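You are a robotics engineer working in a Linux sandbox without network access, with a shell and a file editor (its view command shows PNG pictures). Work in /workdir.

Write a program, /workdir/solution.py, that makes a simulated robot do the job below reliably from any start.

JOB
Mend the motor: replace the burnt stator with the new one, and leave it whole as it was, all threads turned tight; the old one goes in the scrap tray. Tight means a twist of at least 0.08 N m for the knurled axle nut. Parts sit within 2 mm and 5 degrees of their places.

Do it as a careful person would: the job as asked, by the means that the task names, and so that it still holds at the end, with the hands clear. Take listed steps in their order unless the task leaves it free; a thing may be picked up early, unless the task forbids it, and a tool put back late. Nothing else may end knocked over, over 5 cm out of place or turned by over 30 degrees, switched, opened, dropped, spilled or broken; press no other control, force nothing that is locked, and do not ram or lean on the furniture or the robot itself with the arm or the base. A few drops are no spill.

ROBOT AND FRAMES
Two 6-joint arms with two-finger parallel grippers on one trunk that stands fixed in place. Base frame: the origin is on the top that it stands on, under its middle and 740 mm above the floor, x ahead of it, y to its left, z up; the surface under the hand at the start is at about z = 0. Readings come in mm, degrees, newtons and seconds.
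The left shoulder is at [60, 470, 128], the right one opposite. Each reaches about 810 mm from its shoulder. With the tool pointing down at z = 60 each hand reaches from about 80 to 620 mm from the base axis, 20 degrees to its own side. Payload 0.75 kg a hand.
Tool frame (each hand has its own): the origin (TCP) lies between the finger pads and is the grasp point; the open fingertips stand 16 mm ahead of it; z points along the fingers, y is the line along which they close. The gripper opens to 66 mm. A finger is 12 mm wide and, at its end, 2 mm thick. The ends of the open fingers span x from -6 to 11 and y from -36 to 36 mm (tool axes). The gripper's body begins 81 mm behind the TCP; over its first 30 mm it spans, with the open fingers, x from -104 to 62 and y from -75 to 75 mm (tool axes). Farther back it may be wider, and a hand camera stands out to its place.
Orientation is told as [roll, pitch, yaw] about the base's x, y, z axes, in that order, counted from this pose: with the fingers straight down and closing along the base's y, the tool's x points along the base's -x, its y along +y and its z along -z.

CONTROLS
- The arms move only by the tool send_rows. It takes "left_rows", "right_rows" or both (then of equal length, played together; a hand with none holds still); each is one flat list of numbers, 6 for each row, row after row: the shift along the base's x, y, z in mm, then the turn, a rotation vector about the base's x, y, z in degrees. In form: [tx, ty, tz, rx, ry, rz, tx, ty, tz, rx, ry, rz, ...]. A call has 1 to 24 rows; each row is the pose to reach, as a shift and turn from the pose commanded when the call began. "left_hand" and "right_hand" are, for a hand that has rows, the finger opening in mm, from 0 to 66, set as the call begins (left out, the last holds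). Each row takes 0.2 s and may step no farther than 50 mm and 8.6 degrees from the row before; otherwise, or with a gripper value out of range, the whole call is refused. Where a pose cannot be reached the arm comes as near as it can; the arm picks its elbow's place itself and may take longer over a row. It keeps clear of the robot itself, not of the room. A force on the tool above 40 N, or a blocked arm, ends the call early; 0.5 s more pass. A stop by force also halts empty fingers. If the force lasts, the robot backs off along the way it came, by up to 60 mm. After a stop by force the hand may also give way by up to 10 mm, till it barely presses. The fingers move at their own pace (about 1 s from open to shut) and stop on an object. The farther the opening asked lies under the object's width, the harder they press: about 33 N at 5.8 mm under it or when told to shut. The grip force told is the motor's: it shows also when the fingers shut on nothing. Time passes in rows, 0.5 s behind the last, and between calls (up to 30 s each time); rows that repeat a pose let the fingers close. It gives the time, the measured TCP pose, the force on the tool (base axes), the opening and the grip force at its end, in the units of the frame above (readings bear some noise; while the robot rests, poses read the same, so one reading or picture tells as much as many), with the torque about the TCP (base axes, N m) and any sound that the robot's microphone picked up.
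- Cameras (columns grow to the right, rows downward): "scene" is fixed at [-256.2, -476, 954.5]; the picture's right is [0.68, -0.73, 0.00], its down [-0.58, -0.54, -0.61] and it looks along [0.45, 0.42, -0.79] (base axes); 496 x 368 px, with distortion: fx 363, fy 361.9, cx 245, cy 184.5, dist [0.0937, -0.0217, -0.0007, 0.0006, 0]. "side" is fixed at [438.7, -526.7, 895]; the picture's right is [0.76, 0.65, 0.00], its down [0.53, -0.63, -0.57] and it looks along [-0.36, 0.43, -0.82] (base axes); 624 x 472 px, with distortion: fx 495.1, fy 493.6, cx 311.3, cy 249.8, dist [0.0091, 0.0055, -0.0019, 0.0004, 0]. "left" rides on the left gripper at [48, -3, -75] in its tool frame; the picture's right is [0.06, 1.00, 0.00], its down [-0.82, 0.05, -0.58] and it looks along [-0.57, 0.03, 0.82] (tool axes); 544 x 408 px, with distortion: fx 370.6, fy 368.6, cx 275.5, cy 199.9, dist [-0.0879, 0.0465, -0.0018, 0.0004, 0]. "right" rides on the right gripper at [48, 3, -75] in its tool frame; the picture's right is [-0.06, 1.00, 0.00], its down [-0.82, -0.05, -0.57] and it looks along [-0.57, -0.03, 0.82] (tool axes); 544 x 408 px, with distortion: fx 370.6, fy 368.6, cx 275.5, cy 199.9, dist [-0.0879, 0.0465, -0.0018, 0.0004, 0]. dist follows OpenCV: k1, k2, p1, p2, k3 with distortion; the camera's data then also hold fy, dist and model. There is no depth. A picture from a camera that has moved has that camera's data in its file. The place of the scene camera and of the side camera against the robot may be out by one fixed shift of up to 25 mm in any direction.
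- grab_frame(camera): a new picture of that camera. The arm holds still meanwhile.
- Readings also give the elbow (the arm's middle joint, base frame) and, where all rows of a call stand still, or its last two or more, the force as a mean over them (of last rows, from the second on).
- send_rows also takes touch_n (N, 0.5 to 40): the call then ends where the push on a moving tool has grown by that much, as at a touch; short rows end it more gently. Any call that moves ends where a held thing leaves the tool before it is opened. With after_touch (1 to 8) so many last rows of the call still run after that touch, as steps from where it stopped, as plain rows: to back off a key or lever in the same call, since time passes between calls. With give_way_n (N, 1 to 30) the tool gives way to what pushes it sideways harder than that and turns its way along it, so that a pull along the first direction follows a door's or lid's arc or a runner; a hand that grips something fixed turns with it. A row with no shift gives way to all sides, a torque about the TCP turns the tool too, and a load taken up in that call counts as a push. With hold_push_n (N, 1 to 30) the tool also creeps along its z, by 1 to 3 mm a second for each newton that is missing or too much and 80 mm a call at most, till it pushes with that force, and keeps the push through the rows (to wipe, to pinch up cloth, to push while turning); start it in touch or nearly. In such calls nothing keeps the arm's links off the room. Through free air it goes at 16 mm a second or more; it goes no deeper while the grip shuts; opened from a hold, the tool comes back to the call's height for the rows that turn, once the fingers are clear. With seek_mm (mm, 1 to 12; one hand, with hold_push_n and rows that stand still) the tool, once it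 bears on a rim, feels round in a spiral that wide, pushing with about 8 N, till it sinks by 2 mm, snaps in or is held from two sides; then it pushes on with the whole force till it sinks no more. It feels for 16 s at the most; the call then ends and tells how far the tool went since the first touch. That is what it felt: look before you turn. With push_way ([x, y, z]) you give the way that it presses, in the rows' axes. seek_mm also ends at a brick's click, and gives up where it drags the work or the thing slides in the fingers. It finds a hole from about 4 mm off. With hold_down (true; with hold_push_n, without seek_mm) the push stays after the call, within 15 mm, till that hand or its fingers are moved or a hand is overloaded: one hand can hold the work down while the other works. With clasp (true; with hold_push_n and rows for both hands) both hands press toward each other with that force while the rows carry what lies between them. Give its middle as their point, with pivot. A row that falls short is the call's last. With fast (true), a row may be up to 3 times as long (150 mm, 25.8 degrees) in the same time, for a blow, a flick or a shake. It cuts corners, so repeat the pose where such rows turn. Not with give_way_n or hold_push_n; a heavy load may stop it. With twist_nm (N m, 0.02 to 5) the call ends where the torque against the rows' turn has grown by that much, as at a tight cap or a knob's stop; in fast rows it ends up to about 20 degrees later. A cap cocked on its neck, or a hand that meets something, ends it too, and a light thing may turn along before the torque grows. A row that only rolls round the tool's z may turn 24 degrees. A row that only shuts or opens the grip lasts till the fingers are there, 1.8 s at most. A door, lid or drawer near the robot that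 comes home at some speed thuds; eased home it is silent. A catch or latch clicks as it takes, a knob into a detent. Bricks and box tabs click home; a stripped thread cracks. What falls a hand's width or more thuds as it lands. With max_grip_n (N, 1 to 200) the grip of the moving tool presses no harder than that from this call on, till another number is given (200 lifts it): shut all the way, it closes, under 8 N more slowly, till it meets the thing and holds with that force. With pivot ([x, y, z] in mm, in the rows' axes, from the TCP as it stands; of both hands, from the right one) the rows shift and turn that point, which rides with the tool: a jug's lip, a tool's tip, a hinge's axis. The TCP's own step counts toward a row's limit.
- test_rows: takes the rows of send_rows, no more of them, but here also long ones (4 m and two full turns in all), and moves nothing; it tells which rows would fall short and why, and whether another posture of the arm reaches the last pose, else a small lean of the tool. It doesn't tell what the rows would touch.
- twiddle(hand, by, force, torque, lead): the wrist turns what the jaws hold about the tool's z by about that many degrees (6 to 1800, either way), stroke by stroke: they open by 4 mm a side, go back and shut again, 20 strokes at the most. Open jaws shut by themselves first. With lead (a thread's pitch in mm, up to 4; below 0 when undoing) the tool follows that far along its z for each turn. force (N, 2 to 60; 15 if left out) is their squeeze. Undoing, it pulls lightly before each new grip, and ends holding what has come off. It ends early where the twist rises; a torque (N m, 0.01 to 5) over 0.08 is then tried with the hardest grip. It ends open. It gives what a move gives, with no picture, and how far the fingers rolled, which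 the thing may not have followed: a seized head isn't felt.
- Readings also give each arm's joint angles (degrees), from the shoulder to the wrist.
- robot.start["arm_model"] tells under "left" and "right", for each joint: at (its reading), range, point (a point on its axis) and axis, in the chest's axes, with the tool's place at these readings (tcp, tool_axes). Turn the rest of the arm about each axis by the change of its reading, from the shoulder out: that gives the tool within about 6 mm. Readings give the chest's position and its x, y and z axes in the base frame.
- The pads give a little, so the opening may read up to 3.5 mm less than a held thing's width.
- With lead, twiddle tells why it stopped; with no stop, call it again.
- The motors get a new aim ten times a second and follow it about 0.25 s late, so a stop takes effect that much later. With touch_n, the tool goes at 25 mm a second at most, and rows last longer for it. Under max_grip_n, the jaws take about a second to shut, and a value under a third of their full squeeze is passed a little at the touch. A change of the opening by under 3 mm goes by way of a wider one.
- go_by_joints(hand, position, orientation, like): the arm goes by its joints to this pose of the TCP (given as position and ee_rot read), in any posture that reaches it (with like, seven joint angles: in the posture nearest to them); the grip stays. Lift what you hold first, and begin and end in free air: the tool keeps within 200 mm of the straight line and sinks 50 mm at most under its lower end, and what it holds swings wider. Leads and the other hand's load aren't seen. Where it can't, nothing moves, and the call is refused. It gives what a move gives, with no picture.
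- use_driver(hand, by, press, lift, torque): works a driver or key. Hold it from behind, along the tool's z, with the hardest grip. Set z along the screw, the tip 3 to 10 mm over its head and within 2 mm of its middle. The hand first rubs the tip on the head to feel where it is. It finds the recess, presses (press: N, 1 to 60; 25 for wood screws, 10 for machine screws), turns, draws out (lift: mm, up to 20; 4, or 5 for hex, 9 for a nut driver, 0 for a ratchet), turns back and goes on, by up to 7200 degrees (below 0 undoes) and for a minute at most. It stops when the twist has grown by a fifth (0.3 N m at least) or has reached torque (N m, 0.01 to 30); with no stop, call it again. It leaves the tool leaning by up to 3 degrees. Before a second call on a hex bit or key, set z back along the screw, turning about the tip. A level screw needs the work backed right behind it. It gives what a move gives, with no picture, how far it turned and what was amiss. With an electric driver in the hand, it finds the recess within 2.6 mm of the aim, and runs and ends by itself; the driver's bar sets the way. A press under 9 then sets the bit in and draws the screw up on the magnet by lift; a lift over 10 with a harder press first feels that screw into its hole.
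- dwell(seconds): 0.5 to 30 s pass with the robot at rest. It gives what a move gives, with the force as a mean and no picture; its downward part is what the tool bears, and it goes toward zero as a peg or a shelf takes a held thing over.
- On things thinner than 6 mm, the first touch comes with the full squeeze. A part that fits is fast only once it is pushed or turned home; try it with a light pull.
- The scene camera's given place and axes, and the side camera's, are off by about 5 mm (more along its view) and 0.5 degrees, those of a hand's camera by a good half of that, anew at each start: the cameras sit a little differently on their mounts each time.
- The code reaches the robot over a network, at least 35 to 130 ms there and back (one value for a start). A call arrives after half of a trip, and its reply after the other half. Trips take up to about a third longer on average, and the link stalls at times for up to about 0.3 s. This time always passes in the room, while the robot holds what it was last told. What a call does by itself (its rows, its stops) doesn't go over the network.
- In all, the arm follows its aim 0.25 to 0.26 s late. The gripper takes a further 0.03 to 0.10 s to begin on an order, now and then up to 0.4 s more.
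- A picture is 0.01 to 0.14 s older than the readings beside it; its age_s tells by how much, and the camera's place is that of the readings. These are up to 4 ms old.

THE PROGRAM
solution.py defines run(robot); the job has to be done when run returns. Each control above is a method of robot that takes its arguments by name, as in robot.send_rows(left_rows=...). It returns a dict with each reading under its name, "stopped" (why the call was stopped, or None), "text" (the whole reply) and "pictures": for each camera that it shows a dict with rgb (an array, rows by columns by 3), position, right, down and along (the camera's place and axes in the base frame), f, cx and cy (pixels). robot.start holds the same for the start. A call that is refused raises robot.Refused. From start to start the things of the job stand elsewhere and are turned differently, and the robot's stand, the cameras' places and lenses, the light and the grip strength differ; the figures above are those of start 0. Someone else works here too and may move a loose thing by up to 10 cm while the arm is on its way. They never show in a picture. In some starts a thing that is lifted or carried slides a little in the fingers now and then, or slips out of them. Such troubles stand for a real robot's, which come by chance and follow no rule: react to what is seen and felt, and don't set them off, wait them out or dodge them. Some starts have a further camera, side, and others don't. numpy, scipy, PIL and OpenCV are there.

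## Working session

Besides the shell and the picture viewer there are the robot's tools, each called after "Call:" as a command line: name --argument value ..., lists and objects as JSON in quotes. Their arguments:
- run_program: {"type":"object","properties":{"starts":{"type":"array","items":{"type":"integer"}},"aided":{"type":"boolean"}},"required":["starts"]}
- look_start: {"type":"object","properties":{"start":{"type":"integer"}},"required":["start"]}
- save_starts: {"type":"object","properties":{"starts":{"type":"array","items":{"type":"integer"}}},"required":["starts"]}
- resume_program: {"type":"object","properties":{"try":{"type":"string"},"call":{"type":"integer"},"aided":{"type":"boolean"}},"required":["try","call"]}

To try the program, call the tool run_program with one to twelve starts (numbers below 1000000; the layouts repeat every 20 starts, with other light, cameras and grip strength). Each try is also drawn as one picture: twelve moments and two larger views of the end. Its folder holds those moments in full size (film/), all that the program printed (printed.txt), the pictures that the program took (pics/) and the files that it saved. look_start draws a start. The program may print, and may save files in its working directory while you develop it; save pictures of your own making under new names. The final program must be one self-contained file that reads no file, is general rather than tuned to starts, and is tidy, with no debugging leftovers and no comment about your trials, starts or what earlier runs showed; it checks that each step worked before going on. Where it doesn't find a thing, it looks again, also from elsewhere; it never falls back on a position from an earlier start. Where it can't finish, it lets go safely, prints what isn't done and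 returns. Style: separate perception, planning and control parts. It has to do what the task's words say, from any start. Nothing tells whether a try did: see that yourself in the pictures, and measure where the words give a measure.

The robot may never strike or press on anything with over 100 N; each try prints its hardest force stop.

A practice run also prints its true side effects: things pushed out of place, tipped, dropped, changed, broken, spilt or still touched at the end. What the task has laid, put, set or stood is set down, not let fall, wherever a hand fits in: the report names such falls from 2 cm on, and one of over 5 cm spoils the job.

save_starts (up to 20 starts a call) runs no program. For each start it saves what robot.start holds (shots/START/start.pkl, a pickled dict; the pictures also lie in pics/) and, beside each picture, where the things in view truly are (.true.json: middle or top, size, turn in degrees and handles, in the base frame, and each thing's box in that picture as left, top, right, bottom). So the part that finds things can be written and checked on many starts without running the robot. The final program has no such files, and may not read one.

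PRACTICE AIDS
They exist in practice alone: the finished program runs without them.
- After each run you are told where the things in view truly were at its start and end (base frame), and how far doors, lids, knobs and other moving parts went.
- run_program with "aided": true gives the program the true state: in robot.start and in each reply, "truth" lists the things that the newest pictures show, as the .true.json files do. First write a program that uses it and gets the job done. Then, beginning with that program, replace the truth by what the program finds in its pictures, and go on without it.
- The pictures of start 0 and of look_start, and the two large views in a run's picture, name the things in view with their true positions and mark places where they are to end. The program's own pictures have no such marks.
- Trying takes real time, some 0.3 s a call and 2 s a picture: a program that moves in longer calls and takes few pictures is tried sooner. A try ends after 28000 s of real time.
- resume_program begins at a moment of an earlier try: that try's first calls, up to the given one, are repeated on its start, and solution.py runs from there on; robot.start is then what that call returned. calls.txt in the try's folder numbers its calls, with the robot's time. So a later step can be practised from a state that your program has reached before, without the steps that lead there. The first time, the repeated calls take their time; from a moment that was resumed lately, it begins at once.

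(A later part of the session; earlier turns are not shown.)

```bash
cd /workdir && cat src/g_job.py
```

```text
# =============================================================================
# Control: the job
# =============================================================================

class Slipped(Trouble):
    """A part is not in the fingers when it should be."""


class Cell:
    """The working arm, and what it has seen of the things around it."""

    def __init__(self, robot):
        self.arm = Arm(robot, "right")
        self.calibration = self.arm.calibration
        self.ground = Ground()
        self.tray = None
        self.motor = [BURNT, BELL, PROPELLER, BEARING, NUT]    # the parts on the axle, from below
        self.loose = {}                                        # the parts on the table, with their poses
        self.held, self.hold = None, None                      # the part in the hand, and its pose there
        self.blade_yaw = None                                  # the propeller's yaw on the axle

    @property
    def stand(self):
        return self.calibration.stand()

    def space(self, without=None):
        others = {part: pose for part, pose in self.loose.items() if part is not without}
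        cleared = [(without, self.loose[without])] if without in self.loose else []
        return Space(self.ground, self.arm.shoulder, self.stand, self.motor, self.tray, others, cleared)

    def seated(self, view, part, z=None):
        """The part's pose, if the view shows it on the axle."""
        return fit_seated(view, part, self.stand, part.seat if z is None else z, self.blade_yaw)

    def look(self, landmark=None):
        """Take a picture and learn from it; landmark is a part that sits on the axle."""
        view = self.arm.look()
        if self.held:
            self.hold = fit_held(view, self.held, self.arm.tool, self.hold) or self.hold
        self.calibration.use_plate(view)
        pose = landmark and self.seated(view, landmark)
        if pose:
            self.calibration.use_axle(view, pose.apply(UP * landmark.height * 0.7))
        if self.held:
            view.blocked |= part_shadow(view, self.held, self.arm.tool @ self.hold)
        self.ground.note(view)
        return view

    def check_hold(self):
        if self.held and abs(self.arm.opening - (2 * self.held.radius - 0.8)) > 2.5:
            raise Slipped(f"the {self.held.name} is not in the fingers")

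    def move(self, goal, **options):
        """A move through free air."""
        for _ in range(3):
            arrived = self.arm.move(goal, **options)
            self.check_hold()
            if arrived:
                return
        raise Trouble(f"the arm is held up ({self.arm.stopped})")

    def travel(self, goal):
        """Go up, across and down to a pose."""
        arm = self.arm
        height = max(CARRY + TIP_Z, goal.p[2])
        if np.abs(arm.tool.step_to(goal)[[0, 1, 5]]).max() > 30:
            if arm.tool.p[2] < height - 15:
                self.move(arm.tool.at_height(height))
            self.move(goal.at_height(height), stride=25)
        self.move(goal)

    def sweep(self):
        """Look over the table from above, with the fingers wide open."""
        self.arm.grip(66)
        for *place, yaw in SURVEY:
            self.travel(pointing_down(place, yaw))
            yield self.arm.look()

    def survey(self):
        """Find the stand, the tray and the new stator, and learn where the hand truly is."""
        calibration = self.calibration
        views = []
        for _ in range(2):
            views += self.sweep()
            mount = fit_mount(views, calibration.mount)
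            if mount:
                calibration.mount = mount
            for view in views:
                calibration.place(view)
            matches = sorted(((*find_stand(view), view) for view in views), key=lambda match: -match[1])
            if mount and matches[0][1] > 0.6:
                break
        else:
            raise Trouble("the motor's stand was not found" if mount else "the fingers were not seen")
        calibration.state[calibration.STAND] = *matches[0][0].p[:2], 90 + wrap(matches[0][0].yaw - 90, 180)
        for *_, view in matches:
            calibration.use_plate(view)
        self.arm.gain = np.median([self.arm.gain * gain_of({"rgb": view.rgb}) for view in views], 0)
        self.study_motor()
        for view in views:
            calibration.place(view)
            self.ground.note(view)
        self.tray, score = find_tray(views, self.stand.p / 2 + self.arm.shoulder / 2, 400)
        if score < 0.5:
            raise Trouble("the scrap tray was not found")
        if not any(self.spot(view, STATOR) for view in views[::-1]):
            self.search(STATOR)

    def study_motor(self):
        """Look at the motor from several sides, which sorts out the errors of the wrist."""
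        self.blade_yaw = self.stand.yaw
        yaws = []
        for back, height, yaw in ((70, 200, 90), (45, 150, 140), (45, 150, 40), (10, 150, 10), (10, 150, 170), (10, 150, 90)):
            self.travel(hand_at(self.stand.p + UP * height - heading(yaw) * back, yaw))
            view = self.look(BELL if height < CARRY else None)
            pose = self.seated(view, PROPELLER)
            if pose:
                yaws.append(self.blade_yaw + wrap(pose.yaw - self.blade_yaw, 180))
                self.blade_yaw = np.median(yaws)
        if not yaws:
            raise Trouble("the propeller was not found on the motor")

    def spot(self, view, part):
        """Note where a part stands, if this view shows it in a place where it can be."""
        for pose in find_standing(view, part, view.pose.p * [1, 1, 0]):
            taken = [other.p for known, other in self.loose.items() if known is not part]
            if (np.linalg.norm(pose.p - self.arm.shoulder) < 640 and np.linalg.norm(pose.p - self.stand.p) > 45
                    and all(np.linalg.norm(pose.p - place) > 18 for place in taken)):
                self.loose[part] = pose
                return True
        return False

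    def search(self, part):
        """Look for a part all over the table."""
        self.loose.pop(part, None)
        for view in self.sweep():
            self.ground.note(view)
            if self.spot(view, part):
                return
        raise Trouble(f"the {part.name} was not found")


class Handler(Cell):
    """Picks parts up and puts them down."""

    def close_on(self, part, pose):
        """Grip a part that stands at this pose between the fingers."""
        arm = self.arm
        arm.grip(0)
        self.held = part
        self.hold = arm.tool.inverse() @ pose
        self.hold.p[1] = 0
        self.check_hold()

    def release(self, height):
        """Open the fingers, and go up till their tips are at this height."""
        part, self.held = self.held, None
        self.arm.grip(part.opening)
        self.arm.rise(height)

    def take_off(self, part):
        """Draw the topmost part off the axle."""
        arm = self.arm
        yaw = self.blade_yaw if part is PROPELLER else WORK_YAW
        arm.grip(part.opening)
        self.travel(hand_at(self.stand.p + UP * (AXLE_TIP + 14), yaw))
        view = self.look(part)
        if part is PROPELLER:
            yaw = (self.seated(view, part) or upright(view.pose.p, yaw)).yaw
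        self.move(hand_at(self.stand.p + UP * (part.seat + part.height + 6), yaw), stride=10)
        self.look(part)
        goal = hand_at(self.stand.p + UP * (part.seat + part.hold), yaw)
        arm.glide(goal)
        arm.settle(goal, across=0.8, along=1.0)
        self.close_on(part, upright(self.stand.p + UP * part.seat, yaw))
        self.motor.remove(part)
        self.draw_up(AXLE_TIP + part.hold + 12)

    def draw_up(self, height):
        """Lift what has been gripped, and see that it came along."""
        for _ in range(3):
            self.arm.rise(height, stride=4)
            self.check_hold()
            if self.arm.tip[2] > height - 6:
                self.look()
                return
        raise Trouble(f"the {self.held.name} does not come free")

    def approach(self, part):
        """Bring the open hand over a part on the table; returns the hand's yaw."""
        arm = self.arm
        for _ in range(5):
            if part not in self.loose:
                self.search(part)
            pose = self.loose[part]
            yaws = [pose.yaw + k * 180 for k in (-1, 0, 1)] if part is PROPELLER else range(-90, 270, 15)
            yaw = self.space(part).best_yaw(part, pose.p, yaws)
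            self.travel(hand_at(pose.p + UP * CARRY - heading(yaw) * 25, yaw))
            arm.grip(part.opening)
            for height, back, search in ((CARRY, 25, 12), (part.height + 45, 8, 8), (part.height + 8, 0, 5)):
                if height < CARRY:
                    self.move(hand_at(pose.p + UP * height - heading(yaw) * back, yaw))
                view = self.look()
                pose = fit_standing(view, part, pose, search)
                if pose is None:
                    break
                self.loose[part] = pose
                yaw += wrap(pose.yaw - yaw, 180) * (part is PROPELLER)
            else:
                return yaw
            if not self.spot(view, part):
                del self.loose[part]
        raise Trouble(f"the {part.name} was not made out")

    def pick_up(self, part):
        """Take a part from the table."""
        yaw = self.approach(part)
        pose = self.loose[part]
        goal = hand_at(pose.p + UP * part.hold, yaw, 0.8 if part is NUT else TIP[0])
        self.arm.glide(goal)
        self.arm.settle(goal, across=1.0, along=0.9)
        self.close_on(part, upright(pose.p, yaw))
        del self.loose[part]
        self.draw_up(part.hold + 30)

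    def set_down(self, place, yaw):
        """Stand the held part on a level surface; None if something is in the way, else its pose."""
        arm, part = self.arm, self.held
        self.travel(carrying(self.hold, place + UP * 32, yaw))
        self.look()
        arm.glide(carrying(self.hold, place + UP * 4, yaw))
        self.check_hold()
        height = arm.lower(carrying(self.hold, place, yaw))
        self.check_hold()
        if height > 4.5:
            arm.rise(arm.tip[2] + 40)
            return None
        pose = arm.tool @ self.hold
        self.release(place[2] + part.height + 14)
        return upright(pose.p, pose.yaw)

    def park(self):
        """Stand the held part on a free place of the table."""
        part = self.held
        for _ in range(5):
            place = self.plan_parking(part)
            self.travel(carrying(self.hold, place.p + UP * (CARRY - part.hold) - heading(place.yaw) * 30, place.yaw))
            self.look()
            if self.space().room(place.p[None]) < part.radius + 12:
                continue
            pose = self.set_down(place.p, place.yaw)
            if pose:
                self.loose[part] = fit_standing(self.look(), part, pose, 5) or pose
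                return
            self.ground.bare &= np.linalg.norm(self.ground.points - place.p, axis=-1) > 25
        raise Trouble(f"the {part.name} could not be set down")

    def plan_parking(self, part):
        """A place for a part that leaves room for the long propeller."""
        kept = dict(self.loose)
        if PROPELLER in self.motor:
            self.loose[PROPELLER] = self.space().parking(PROPELLER)
        place = self.space().parking(part)
        self.loose = kept
        return place

    def scrap(self):
        """Stand the held part in the tray."""
        part = self.held
        for _ in range(4):
            yaw = self.space().best_yaw(part, self.tray.p + UP * 4)
            self.travel(carrying(self.hold, self.tray.p + UP * 215 - heading(yaw) * 45, yaw))
            tray, score = find_tray([self.look()], self.tray.p, 130)
            if score < 0.3:
                tray, score = find_tray(self.look_around(self.tray.p), self.tray.p, 160)
            moved, self.tray = np.linalg.norm(tray.p - self.tray.p), tray
            if score >= 0.3 and moved < 15 and self.set_down(tray.p + UP * 4, yaw):
                return
        raise Trouble(f"the {part.name} could not be put in the tray")

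    def look_around(self, place):
        """Views of a place from above and from three sides."""
        views = []
        for yaw in (40, 90, 140):
            self.travel(hand_at(place + UP * 285 - heading(yaw) * 40, yaw))
            views.append(self.look())
        return views

    def put_on(self):
        """Slide the held part down the axle to its seat; the fingers stay shut."""
        arm, part = self.arm, self.held
        seat = AXLE_TIP - 2.5 if part is NUT else part.seat
        for miss in [(0, 0), (0, 0), (1.8, 0), (-1.8, 0), (0, 1.8), (0, -1.8), (0, 0), (3, 0), (-3, 0), (0, 3), (0, -3)]:
            def goal(z):
                yaw = WORK_YAW
                if part is PROPELLER:
                    yaw = self.blade_yaw - wrap((arm.tool @ self.hold).yaw - hand_yaw(arm.tool), 180)
                return carrying(self.hold, self.stand.p + [*miss, z], yaw)
            if np.linalg.norm(arm.tool.step_to(goal(0))[:2]) > 30:
                self.travel(goal(CARRY - part.hold))
                self.look()
            self.move(goal(AXLE_TIP + 14), stride=10)
            self.look()
            arm.glide(goal(part.entry + 3))
            arm.settle(goal(part.entry + 3), across=0.7, along=2.0)
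            self.check_hold()
            height = arm.lower(goal(seat))
            self.check_hold()
            if height < (2.5 if part is NUT else 4.5):
                self.motor.append(part)
                return
            arm.rise(arm.tip[2] + 12, stride=4)
            self.check_hold()
        raise Trouble(f"the {part.name} does not go on the axle")


class Job(Handler):
    """The steps of the repair."""

    def __init__(self, robot):
        super().__init__(robot)
        self.robot = robot
        self.undone = ["take the motor apart", "scrap the burnt stator", "fit the new stator",
                       "put the motor together", "tighten the axle nut"]

    def clear_other_arm(self):
        other = Arm(self.robot, "left")
        if abs(other.tool.p[1]) < 350:
            other.move(other.tool.at_height(max(other.tool.p[2], 330)))
            other.move(pointing_down(other.shoulder + [240, 0, 330], 0))

    def around_nut(self, yaw, height=115.0, offset=0.0):
        """Put the open fingers around the nut, with the hand's axis on the axle."""
        arm = self.arm
        arm.grip(NUT.opening - 3)
        arm.roll(wrap(hand_yaw(arm.tool) - 90) + 90 - yaw)
        arm.settle(hand_at(self.stand.p + UP * height, yaw, offset), across=0.8, along=2.0, lean=1.0)

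    def grip_nut(self, force=200):
        self.arm.grip(0, force)
        if abs(self.arm.opening - 16.6) > 2.5:
            raise Trouble("the axle nut is not between the fingers")

    def unscrew(self):
        """Turn the nut until a light pull lifts it off."""
        arm = self.arm
        self.travel(hand_at(self.stand.p + UP * 142, WORK_YAW, 0))
        arm.grip(NUT.opening)
        self.look(NUT)
        arm.glide(hand_at(self.stand.p + UP * 115, WORK_YAW, 0))
        for strokes in (15, 5, 8, 8):
            for stroke in range(strokes):
                self.around_nut(0)
                self.grip_nut()
                arm.roll(-180)
            self.around_nut(WORK_YAW, 120.0, 0.8)
            self.look()
            pose = upright(self.stand.p + UP * (AXLE_TIP - 2.5), WORK_YAW)
            self.grip_nut(12)
            self.held, self.hold = NUT, arm.tool.inverse() @ pose
            arm.rise(arm.tip[2] + 24, stride=4)
            if abs(arm.opening - 16.8) < 1.2 and arm.tip[2] > 135:
                arm.grip(0)
                self.motor.remove(NUT)
                self.look()
                return
            self.held = None
            arm.grip(NUT.opening)
            self.move(hand_at(self.stand.p + UP * 142, WORK_YAW, 0), stride=8)
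            self.look()
            arm.glide(hand_at(self.stand.p + UP * 115, WORK_YAW, 0))
        raise Trouble("the axle nut does not come off")

    def screw_on(self):
        """Turn the nut down, and then on in small steps until the twist shows that it is tight."""
        arm = self.arm
        self.held = None
        idle = []
        arm.roll(90)
        for stroke in range(22):
            self.around_nut(180, 115.0 + max(3 - stroke, 0))
            self.grip_nut()
            start = arm.tool.p
            for step in [180] if stroke < 7 else [45] * 4:
                arm.roll(step)
                if stroke < 7:
                    idle.append(arm.twist)
                elif arm.twist > np.median(idle) + 0.07 or np.linalg.norm((arm.tool.p - start)[:2]) > 2.5:
                    if self.tighten(np.median(idle)):
                        return
                    break
        raise Trouble("the axle nut does not get tight")

    def tighten(self, idle):
        """Whether a few small turns bring the twist safely over the 0.08 N m that is asked."""
        arm = self.arm
        self.around_nut(135, 114.5, 1.2)
        self.grip_nut()
        twists = []
        for _ in range(14):
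            arm.roll(5)
            twists.append(arm.twist - idle)
            if len(twists) >= 4 and np.mean(twists[-4:]) > 0.14:
                break
        print(f"twist on the axle nut: {np.mean(twists[-4:]):.2f} N m")
        return np.mean(twists[-4:]) > 0.10

    def remove(self, part):
        if part is NUT:
            self.unscrew()
        else:
            self.take_off(part)
        if part is BURNT:
            self.scrap()
        else:
            self.park()

    def install(self, part):
        self.pick_up(part)
        self.put_on()
        if part is NUT:
            return
        self.release(AXLE_TIP + 14)
        if not self.seated(self.look(part), part):
            print(f"the {part.name} was not seen on its seat")

    def done(self):
        print("done:", self.undone.pop(0))

    def carry_out(self):
        self.clear_other_arm()
        self.survey()
        for part in (NUT, BEARING, PROPELLER, BELL):
            self.remove(part)
        self.done()
        self.remove(BURNT)
        self.done()
        self.install(STATOR)
        self.done()
        for part in (BELL, PROPELLER, BEARING, NUT):
            self.install(part)
        self.done()
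        self.screw_on()
        self.done()

    def withdraw(self):
        """Set down what is still held, let go, and take the hand clear."""
        if self.held:
            self.park()
        self.arm.grip(np.clip(self.arm.opening, 32, 66))
        self.arm.rise(CARRY)
        self.move(hand_at(self.arm.tip * [1, 1, 0] + [0, -80, 230], WORK_YAW))


def run(robot):
    job = Job(robot)
    for step in (job.carry_out, job.withdraw):
        try:
            step()
        except (Trouble, robot.Refused) as trouble:
            print("stopped:", trouble)
    if job.undone:
        print("not done:", "; ".join(job.undone))
```

```bash
cd /workdir && cat src/b_view.py src/c_parts.py
```

```text
# =============================================================================
# Perception: pictures and edges
# =============================================================================

class View:
    """A picture with its lens, its camera's pose, and the arm's joints and opening at that time."""

    def __init__(self, picture, gain=1.0, q=None, opening=None):
        self.rgb = np.asarray(picture["rgb"], np.float32) * np.float32(gain)
        self.height, self.width = self.rgb.shape[:2]
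        self.K = np.array([[picture["f"], 0, picture["cx"]],
                           [0, picture.get("fy", picture["f"]), picture["cy"]], [0, 0, 1.0]])
        self.dist = np.array(picture.get("dist", np.zeros(5)), float)
        axes = np.array([picture["right"], picture["down"], picture["along"]], float).T
        self.pose = Pose(picture["position"], nearest_rotation(axes))
        self.blocked = np.zeros((self.height, self.width), bool)
        self.q, self.opening = q, opening

    def project(self, points, pose=None):
        pose = pose or self.pose
        c = (np.asarray(points, float) - pose.p) @ pose.R
        depth = np.maximum(c[..., 2], 1.0)
        x, y = c[..., 0] / depth, c[..., 1] / depth
        r = np.minimum(x * x + y * y, 1.5)
        k1, k2, p1, p2, k3 = self.dist
        g = 1 + r * (k1 + r * (k2 + r * k3))
        u = x * g + 2 * p1 * x * y + p2 * (r + 2 * x * x)
        v = y * g + 2 * p2 * x * y + p1 * (r + 2 * y * y)
        return np.stack([self.K[0, 0] * u + self.K[0, 2], self.K[1, 1] * v + self.K[1, 2]], -1)

    def rays(self, pixels):
        flat = cv2.undistortPoints(np.array(pixels, float).reshape(-1, 1, 2), self.K, self.dist)[:, 0]
        return np.c_[flat, np.ones(len(flat))] @ self.pose.R.T

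    def on_level(self, pixels, z):
        rays = self.rays(pixels)
        return self.pose.p + rays * ((z - self.pose.p[2]) / np.minimum(rays[:, 2], -0.05))[:, None]

    def colours(self, pixels):
        where = [pixels[..., 1], pixels[..., 0]]
        return np.stack([map_coordinates(self.rgb[..., k], where, order=1, mode="nearest")
                         for k in range(3)], -1)

    def scale(self, point):
        """Pixels for a millimetre at this point."""
        return self.K[0, 0] / max((point - self.pose.p) @ self.pose.R[:, 2], 1.0)

    def seen_from(self, frame):
        """The same view, with the camera's pose told in another frame."""
        other = copy.copy(self)
        other.pose = frame.inverse() @ self.pose
        return other

    def shows(self, pixels, margin=2):
        """Which pixels lie in the picture and are not behind the fingers."""
        u, v = np.round(pixels[..., 0]).astype(int), np.round(pixels[..., 1]).astype(int)
        inside = (u >= margin) & (u < self.width - margin) & (v >= margin) & (v < self.height - margin)
        return inside & ~self.blocked[np.clip(v, 0, self.height - 1), np.clip(u, 0, self.width - 1)]


def greenness(c):
    return (c[..., 1] - (c[..., 0] + c[..., 2]) / 2) / (c.mean(-1) + 10)


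def gain_of(picture):
    """Colour gains that give the green mat in this picture its standard colour."""
    rgb = np.asarray(picture["rgb"], np.float32)
    mat = rgb[greenness(rgb) > 0.12]
    return np.array([118, 147, 122]) / np.median(mat, 0) if len(mat) > 2000 else np.ones(3)


def line_normals(view, points, along, outward, pose=None):
    """Pixels of points on model lines, and the lines' outward normals in the picture."""
    pixels = view.project(points, pose)
    tangent = unit(view.project(points + along * 0.5, pose) - pixels)
    normals = np.c_[tangent[:, 1], -tangent[:, 0]]
    side = ((view.project(points + outward * 0.5, pose) - pixels) * normals).sum(1)
    return pixels, normals * np.where(side < 0, -1, 1)[:, None]


def find_edges(view, pixels, normals, reach, judge, gap=3):
    """Search along each normal for the strongest edge that judge(inner, outer) accepts.

    judge gets the colours at gap pixels on either side, and gives the colour
    direction in which the edge rises outward (zero to reject it).
    Returns which searches found an edge, and its place to a fraction of a pixel.
    """
    pad = 2 * gap
    steps = np.arange(-2 * reach - pad - 1, 2 * reach + pad + 2) / 2
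    grid = pixels[:, None] + normals[:, None] * steps[None, :, None]
    sideways = np.c_[normals[:, 1], -normals[:, 0]][:, None]
    colours = sum(view.colours(grid + sideways * k) for k in (-0.8, 0, 0.8)) / 3
    n = len(steps)
    direction = judge(colours[:, :n - 2 * pad], colours[:, 2 * pad:])
    visible = view.shows(grid)
    direction = direction * (visible[:, :n - 2 * pad] & visible[:, 2 * pad:])[..., None]
    slope = np.zeros_like(colours)
    slope[:, 2:-2] = colours[:, 4:] - colours[:, :-4]
    before, here, after = ((slope[:, pad + k:n - pad + k] * direction).sum(-1) for k in (-1, 0, 1))
    nearness = 1 - 0.5 * (steps[pad:n - pad] / (reach + 1)) ** 2
    best = np.argmax(here * nearness * ((here >= before) & (here >= after)), 1)
    a, b, c = (x[np.arange(len(pixels)), best] for x in (before, here, after))
    offset = steps[pad + best] + 0.25 * np.clip((a - c) / np.minimum(a - 2 * b + c, -1e-6), -1, 1)
    return (b > 5) & (b >= a) & (b >= c), pixels + normals * offset[:, None]


def robust_fit(residuals, x, prior, scale, noise):
    """Least squares that ignore outliers, with a prior about zero (its inverse covariance).

    scale is the residual that counts as an outlier, noise the one to be expected.
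    """
    for _ in range(4):
        r, J = jacobian(residuals, x)
        weight = 1 / (1 + (r / scale) ** 2) ** 2 / noise ** 2
        information = J.T @ (J * weight[:, None]) + prior
        x = x - np.linalg.solve(information, J.T @ (weight * r) + prior @ x)
    return x, np.linalg.inv(information), residuals(x)


def prior_of(*spreads):
    return np.diag(1 / np.array(spreads, float) ** 2)


# =============================================================================
# Perception: the hand's own fingers
# =============================================================================

TIP_Z = 16.2                 # the fingertips, along the tool's z
TIP_X = (7.4, -2.2)          # their two corners, along the tool's x
TIP = np.array([2.5, 0.0, TIP_Z])    # the point between them


def finger_lines(opening):
    """Points on the fingers' outline in the tool's frame, with tangents and outward ways."""
    rows = []
    for side in (-1, 1):
        y = opening / 2 - 0.19
        for x in np.linspace(TIP_X[0] - 1.4, TIP_X[1] + 1.4, 12):
            rows.append([[x, side * y, TIP_Z], [1, 0, 0], [0, -side, 0]])
        for s in np.linspace(1.5, 14, 16):
            rows.append([[TIP_X[0] + 0.209 * s, side * (y + 2.53 + 0.422 * s), TIP_Z - s],
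                         [0.209, side * 0.422, -1], [1, 0, 0]])
        for s in np.linspace(1.5, 25, 16):
            rows.append([[TIP_X[1] - 0.353 * s, side * (y + 0.099 * s), TIP_Z - s],
                         [-0.353, side * 0.099, -1], [0, -side, 0]])
    return np.array(rows, float).transpose(1, 0, 2)


def finger_edge(inner, outer):
    return ((inner.mean(-1) < 65) & (outer.mean(-1) > inner.mean(-1) + 35))[..., None] * np.full(3, 1 / 3)


def fit_mount(views, nominal):
    """The camera's true pose in the tool's frame, from the fingers' outline; None if unclear.

    The views have the same opening, so pooling them leaves dark fingers on a bright ground.
    """
    view = copy.copy(views[0])
    view.rgb = np.percentile([other.rgb for other in views], 70, axis=0)
    view.blocked = np.zeros_like(view.blocked)
    lines = finger_lines(np.mean([other.opening for other in views]))
    normals = line_normals(view, *lines, pose=nominal)[1]
    shifts = np.mgrid[-12:12.1:1, -12:12.1:1, -12:12.1:2].reshape(3, -1).T
    pixels = view.project(lines[0] - shifts[:, None], nominal)
    inner, outer = (view.colours(pixels + normals * k) for k in (-4, 4))
    x = shifts[np.argmax(finger_edge(inner, outer).sum((1, 2)) - 0.1 * np.linalg.norm(shifts, axis=1))]
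    for reach in (8, 5, 3, 3):
        pixels, normals = line_normals(view, *lines, pose=nominal.moved(x))
        found, edges = find_edges(view, pixels, normals, reach, finger_edge, gap=4)

        def residuals(shift):
            return ((view.project(lines[0], nominal.moved(shift)) - edges) * normals).sum(1)[found]
        x, _, r = robust_fit(residuals, x, prior_of(5, 5, 5), max(reach / 2.5, 0.6), 0.5)
    return nominal.moved(x) if np.count_nonzero(np.abs(r) < 0.8) >= 60 else None


def finger_shadow(view, tool, opening):
    """The part of a hand camera's picture that the fingers may hide."""
    mask = np.zeros(view.blocked.shape, np.uint8)
    for side in (-1, 1):
        y = opening / 2 - 0.3
        near, far = TIP_X
        corners = [[far, y, TIP_Z], [near, y, TIP_Z], [near, y + 2.6, TIP_Z],
                   [near + 0.22 * 45, y + 2.6 + 0.42 * 45, TIP_Z - 45]]
        low = [far - 0.353 * 50, y + 0.099 * 50, TIP_Z - 50]
        outline = view.project(tool.apply(np.array(corners + [low]) * [1, side, 1]))
        edge = view.width if outline[3, 0] > outline[1, 0] else 0
        rim = [[edge, outline[3, 1] - 25], [edge, view.height], [outline[4, 0], view.height]]
        cv2.fillPoly(mask, [np.round(np.r_[outline[:4], rim, outline[4:]]).astype(np.int32)], 1)
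    return cv2.dilate(mask, np.ones((3, 3), np.uint8)) > 0


# =============================================================================
# Perception: the stand, and where the hand truly is
# =============================================================================

PLATE = (85.0, 55.0, 6.0)    # half length, half width and thickness of the stand's plate


def plate_lines(eye):
    """Points on the plate's outline as seen from eye (stand frame), with tangents and normals."""
    rows = []
    for axis in (0, 1):
        for side in (-1, 1):
            outward, along = np.eye(3)[axis] * side, np.eye(3)[1 - axis]
            z = 0.5 if eye @ outward > PLATE[axis] else PLATE[2] - 0.5
            for s in np.arange(4 - PLATE[1 - axis], PLATE[1 - axis] - 3.9, 2.0):
                rows.append([outward * PLATE[axis] + along * s + UP * z, along, outward])
    return np.array(rows).transpose(1, 0, 2)


def plate_edge(inner, outer):
    mat, plate = greenness(outer), greenness(inner)
    return ((mat > 0.10) & (plate < 0.08) & (mat - plate > 0.08))[..., None] * np.array([0, 1.0, 0])


class Calibration:
    """Kalman filter for the errors of one arm's readings and the place of the stand."""

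    OFFSETS, SAG, STAND = slice(0, 6), slice(6, 8), slice(8, 11)
    HAND, CAMERA, REST = slice(11, 14), slice(14, 16), slice(16, 22)
    # Spreads of: the joints' offsets, the sag of shoulder and elbow, the stand's x, y and yaw,
    # the fingers' shift from the wrist's axis, the camera's tilt on its mount, and a small
    # remainder in the tool's pose that is forgotten as the arm travels.
    SPREAD = np.array([0.7, 2, 2, 2, 2, 2, 1, 1, 40, 40, 6, 0.6, 0.4, 0.7, 0.35, 0.35,
                       0.6, 0.6, 0.8, 0.17, 0.17, 0.2])

    def __init__(self, chain):
        self.chain = chain
        self.mount = None
        self.state = np.zeros(len(self.SPREAD))
        self.covariance = np.diag(self.SPREAD ** 2)
        self.last_q = None

    def stand(self, state=None):
        x, y, yaw = (self.state if state is None else state)[self.STAND]
        return upright([x, y, 0], yaw)

    def tool(self, q, state=None):
        """The tool's true pose at these joint readings."""
        state = self.state if state is None else state
        lever = -np.degrees(self.chain.solve(q)[1][2]) / 300
        sag = np.r_[0, state[self.SAG] * lever[1:3], 0, 0, 0]
        return self.chain.forward(q + state[self.OFFSETS] + sag).nudged(state[self.REST]) @ Pose(state[self.HAND])

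    def eye(self, state=None):
        """The camera's pose in the tool's frame. A tilt leaves the fingertips where they are seen."""
        tilt = turn(np.r_[(self.state if state is None else state)[self.CAMERA], 0])
        return Pose(TIP - tilt @ TIP, tilt) @ self.mount

    def travel(self, q):
        if self.last_q is not None:
            keep = np.exp(-np.linalg.norm(q - self.last_q) / 60 - 0.01)
            fade = np.ones(len(self.state))
            fade[self.REST] = keep
            self.state = self.state * fade
            self.covariance = self.covariance * np.outer(fade, fade) + np.diag(self.SPREAD ** 2 * (1 - fade ** 2))
        self.last_q = q

    def camera(self, view, state):
        """The pose of a view's camera in the stand's frame."""
        return self.stand(state).inverse() @ self.tool(view.q, state) @ self.eye(state)

    def place(self, view):
        """Give a hand camera's view its true pose, and mark what the fingers hide."""
        tool = self.tool(view.q)
        view.pose = tool @ self.eye()
        view.blocked = finger_shadow(view, tool, view.opening)

    def use_plate(self, view):
        """Correct the state by the plate's outline in a view; False if it was not seen."""
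        self.travel(view.q)
        self.place(view)
        guess = self.camera(view, self.state)
        _, H = jacobian(lambda state: guess.step_to(self.camera(view, state)), self.state)
        prior = np.linalg.inv(H @ self.covariance @ H.T)
        spread = np.sqrt(np.linalg.inv(prior).diagonal().max())
        x, seen = np.zeros(6), False
        for reach in (24, 14, 8, 4, 2) if spread > 4 else (7, 4, 2):
            view.pose = guess.nudged(x)
            lines = plate_lines(view.pose.p)
            pixels, normals = line_normals(view, *lines)
            found, edges = find_edges(view, pixels, normals, reach, plate_edge, gap=4)
            if found.sum() < 15:
                break

            def residuals(step):
                return ((view.project(lines[0], guess.nudged(step)) - edges) * normals).sum(1)[found]
            x, posterior, r = robust_fit(residuals, x, prior, max(reach / 2.5, 0.7), 0.6)
        else:
            seen = np.mean(np.abs(r) < 0.6) > 0.6
        if seen:
            gain = self.covariance @ H.T @ prior
            self.state = self.state + gain @ x
            self.covariance = self.covariance - gain @ (np.linalg.inv(prior) - posterior) @ gain.T
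        self.place(view)
        return seen

    def use_axle(self, view, point):
        """Correct the state by a point on the motor's axis, as found in a view."""
        pixel, J = jacobian(view.project, point)
        noise = J @ np.diag([0.3, 0.3, 0.6]) ** 2 @ J.T
        expected, H = jacobian(lambda state: view.project(UP * point[2], self.camera(view, state)), self.state)
        weight = np.linalg.inv(H @ self.covariance @ H.T + noise)
        if (pixel - expected) @ weight @ (pixel - expected) > 25:
            return False
        gain = self.covariance @ H.T @ weight
        self.state = self.state + gain @ (pixel - expected)
        self.covariance = self.covariance - gain @ H @ self.covariance
        self.place(view)
        return True


# =============================================================================
# Perception: the motor's parts
# =============================================================================

def is_mat(c):
    return greenness(c) > 0.10


def is_not_mat(c):
    return greenness(c) < 0.08


def is_red(c):
    return (c[..., 0] > 1.7 * c[..., 1] + 6) & (c[..., 0] > 1.7 * c[..., 2] + 6) & (c[..., 1] < 1.35 * c[..., 2] + 6)


def is_purple(c):
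    return (c[..., 2] > 1.35 * c[..., 1] + 5) & (c[..., 0] > 0.95 * c[..., 1])


def is_copper(c):
    return (c[..., 0] > 1.07 * c[..., 1] + 3) & (c[..., 1] > 1.1 * c[..., 2] + 2) & (c[..., 0] > 70)


def is_pale(c):
    return (greenness(c) < 0.07) & (c.min(-1) > 0.75 * c.max(-1)) & (c.mean(-1) > 75)


def is_soot(c):
    return (c.max(-1) < 55) & (c.min(-1) > 0.6 * c.max(-1) - 4)


class Part:
    """A part as a turned shape about its own z, with the origin in the middle of its underside.

    seat: the height of its underside in the whole motor.
    entry: the height of its underside where it has to be centred to slide on.
    hold: how far above its underside the fingertips go.
    profile: (radius, height) of the circles that make up its outline.
    rings: (radius, height, way) of circles on its top; way is 1 where the part's colour
        lies inside the circle, -1 where it lies outside, and 0 where any edge will do.
    plain: whether it has its colour all along its outline.
    """

    def __init__(self, name, colour, seat, entry, hold, profile, rings=(), plain=False, blade=None):
        self.name, self.colour, self.seat, self.entry, self.hold = name, colour, seat, entry, hold
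        self.profile, self.rings, self.plain, self.blade = np.array(profile, float), rings, plain, blade
        self.radius = self.profile[:, 0].max()
        self.height = max(circle[1] for circle in list(profile) + list(rings))
        self.opening = 2 * self.radius + (14 if blade is None else 19)

    def edges(self, view, pose):
        """Points of the part that show as edges, their normals in the picture, and
        whether the part's own colour must lie on their inner side."""
        around = np.array([heading(a) for a in np.arange(0, 360, 5)])
        skin = np.concatenate([around * r + UP * z for r, z in self.profile])
        ways = around[:, :2]
        points = [skin[np.argmax(view.project(pose.apply(skin)) @ ways.T, 0)]]
        normals, tinted = [ways], [np.full(len(ways), self.plain)]
        lines = [(around * r + UP * z, np.cross(UP, around), around * (way or 1), way != 0)
                 for r, z, way in self.rings]
        if self.blade is not None:
            clear = np.abs(points[0][:, 1]) > 0.7 * self.radius
            points, normals, tinted = [points[0][clear]], [ways[clear]], [tinted[0][clear]]
            lines += [line + (False,) for line in self.blade_lines()]
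        for where, along, outward, tint in lines:
            points.append(where)
            normals.append(line_normals(view, pose.apply(where), along @ pose.R.T, outward @ pose.R.T)[1])
            tinted.append(np.full(len(where), tint))
        return np.concatenate(points), np.concatenate(normals), np.concatenate(tinted)

    def blade_lines(self):
        reach = np.r_[np.arange(11, 50, 1.5), np.arange(50, 108, 4)]
        for column in (1, 3):
            line = np.c_[reach, np.interp(reach, *self.blade.T[[0, column]]), np.interp(reach, *self.blade.T[[0, column + 1]])]
            for flip in ([1, 1, 1], [-1, -1, 1]):
                yield line * flip, unit(np.gradient(line, axis=0)) * flip, np.sign(line * [0, 1, 0]) * flip

    def judge(self, tinted):
        def direction(inner, outer):
            change = outer - inner
            shape = (-1,) + (1,) * (change.ndim - 2)
            good = np.where(tinted.reshape(shape), self.colour(inner) & ~self.colour(outer),
                            np.linalg.norm(change, axis=-1) > 9)
            return unit(change) * good[..., None]
        return direction


# A blade's two edges: distance from the hub's axis, then side and height of each.
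BLADE = np.array([[10, 4.4, 7.9, -5.1, 2.1], [20, 6.3, 8.5, -7.7, 1.7], [30, 9.4, 8.5, -10.8, 1.5],
                  [40, 11.1, 8.5, -12.4, 1.4], [55, 11.1, 7.7, -11.1, 2.2], [70, 9.9, 7.0, -8.9, 2.9],
                  [85, 7.9, 6.3, -6.6, 3.6], [100, 5.4, 5.7, -4.7, 4.0], [110, 2.9, 5.3, -3.3, 4.4]])

AXLE_TIP = 119.0
BURNT = Part("burnt stator", is_soot, 66.0, 88, 7, [(15, 1), (15, 17), (14, 18.5)], plain=True)
STATOR = Part("new stator", is_copper, 66.0, 88, 7, [(14.8, 1), (15, 17)],
              [(14.4, 17.3, 1), (8.6, 17.3, -1), (6.6, 17.7, 0)])
BELL = Part("bell", is_purple, 66.4, 98, 9, [(18.45, 0), (18.45, 21.2), (17.7, 23.2)], [(7.9, 26, -1), (2.7, 26, 0)])
PROPELLER = Part("propeller", is_pale, 92.3, AXLE_TIP, 2, [(7.9, 0), (7.9, 10)], [(7.9, 10, 0), (2.7, 10, 0)],
                 blade=BLADE)
BEARING = Part("thrust bearing", is_red, 102.3, AXLE_TIP, 2, [(8.7, 0.3), (8.7, 7.3), (8, 8)], [(6, 8, -1)], plain=True)
NUT = Part("axle nut", is_not_mat, 110.6, AXLE_TIP, 3.2,
           [(8.7, 0), (8.7, 12), (7.9, 14), (7.8, 16), (6.7, 19), (5, 22), (3, 24), (0.5, 25)])


def best_shift(view, part, pose, reach):
    """The shift of the part's picture, up to reach pixels, that puts most of its edges on edges."""
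    points, normals, tinted = part.edges(view, pose)
    steps = np.arange(-reach, reach + 0.1, 1.5)
    shifts = np.stack(np.meshgrid(steps, steps), -1).reshape(-1, 2)
    pixels = view.project(pose.apply(points))[:, None] + shifts
    inner, outer = (view.colours(pixels + normals[:, None] * k) for k in (-2, 2))
    strength = np.minimum(((outer - inner) * part.judge(tinted)(inner, outer)).sum(-1) / 30, 1)
    return shifts[np.argmax((strength * view.shows(pixels)).sum(0))]


def fit_part(view, part, guess, spread, search=6.0):
    """Fit a part's pose to its edges in a view, from a guess up to search mm off.

    spread is how far each of the pose's six numbers may stray.
    Returns the pose, the share of its visible edges that were found, and their count.
    """
    spread = np.maximum(np.array(spread, float), 1e-3)
    middle = guess.apply(UP * part.height / 2)
    shift = best_shift(view, part, guess, search * view.scale(middle))
    pixel, J = jacobian(lambda step: view.project(middle + step), np.zeros(3))
    x = np.r_[spread[:3] * np.linalg.pinv(J * spread[:3]).dot(shift), 0, 0, 0]
    centre = Pose(UP * part.height / 2)

    def pose_at(step):
        return (guess @ centre).nudged(step) @ centre.inverse()

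    for reach in (6, 4, 3, 2):
        pose = pose_at(x)
        points, normals, tinted = part.edges(view, pose)
        pixels = view.project(pose.apply(points))
        found, edges = find_edges(view, pixels, normals, reach, part.judge(tinted), gap=2)
        if found.sum() < 12:
            return guess, 0.0, 0

        def residuals(step):
            return ((view.project(pose_at(step).apply(points)) - edges) * normals).sum(1)[found]
        x, _, r = robust_fit(residuals, x, prior_of(*spread), max(reach / 2.2, 1.0), 1.0)
    good = np.count_nonzero(np.abs(r) < 1.0)
    return pose_at(x), good / max(np.count_nonzero(view.shows(pixels, 6)), 1), good


def fit_seated(view, part, stand, z, yaw):
    """A part that sits on the axle at about the height z, or None."""
    pose, share, count = fit_part(view, part, upright(stand.p + UP * z, yaw),
                                  [3, 3, 0, 0, 0, 10 * (part is PROPELLER)], search=4)
    return pose if share > 0.45 and count >= 25 else None


def fit_standing(view, part, guess, search):
    """A part that stands on the table near a guess, or None."""
    if part is NUT:
        domes = [place * [1, 1, 0] + UP * guess.p[2] for place in likely_places(view, part, guess.p[2])]
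        return next((upright(place) for place in domes if np.linalg.norm(place - guess.p) < search), None)
    pose, share, count = fit_part(view, part, guess, [6, 6, 0, 0, 0, 6 * (part is PROPELLER)], search)
    return pose if share > 0.5 and count >= 25 else None


def fit_held(view, part, tool, hold):
    """A held part's pose in the tool's frame, starting from the last one; None if unclear."""
    for search, spread in ((3, [1.5, 0.3, 1.2, 0.3, 3, 1]), (9, [5, 0.3, 5, 0.3, 12, 1])):
        pose, share, count = fit_part(view.seen_from(tool), part, hold, spread, search)
        if share > 0.55 and count >= 25:
            return pose
    return None


def part_shadow(view, part, pose):
    """The pixels that a part covers."""
    mask = np.zeros(view.blocked.shape, np.uint8)
    shapes = [[heading(a) * (part.radius + 1.5) + UP * z for a in range(0, 360, 30) for z in (0, part.height)]]
    if part is PROPELLER:
        shapes += [[[x + dx, y, 5] for dx in (0, 19) for y in (-15, 15)] for x in range(-114, 114, 19)]
    for shape in shapes:
        cv2.fillConvexPoly(mask, cv2.convexHull(np.round(view.project(pose.apply(shape))).astype(np.int32)), 1)
    return mask > 0
```

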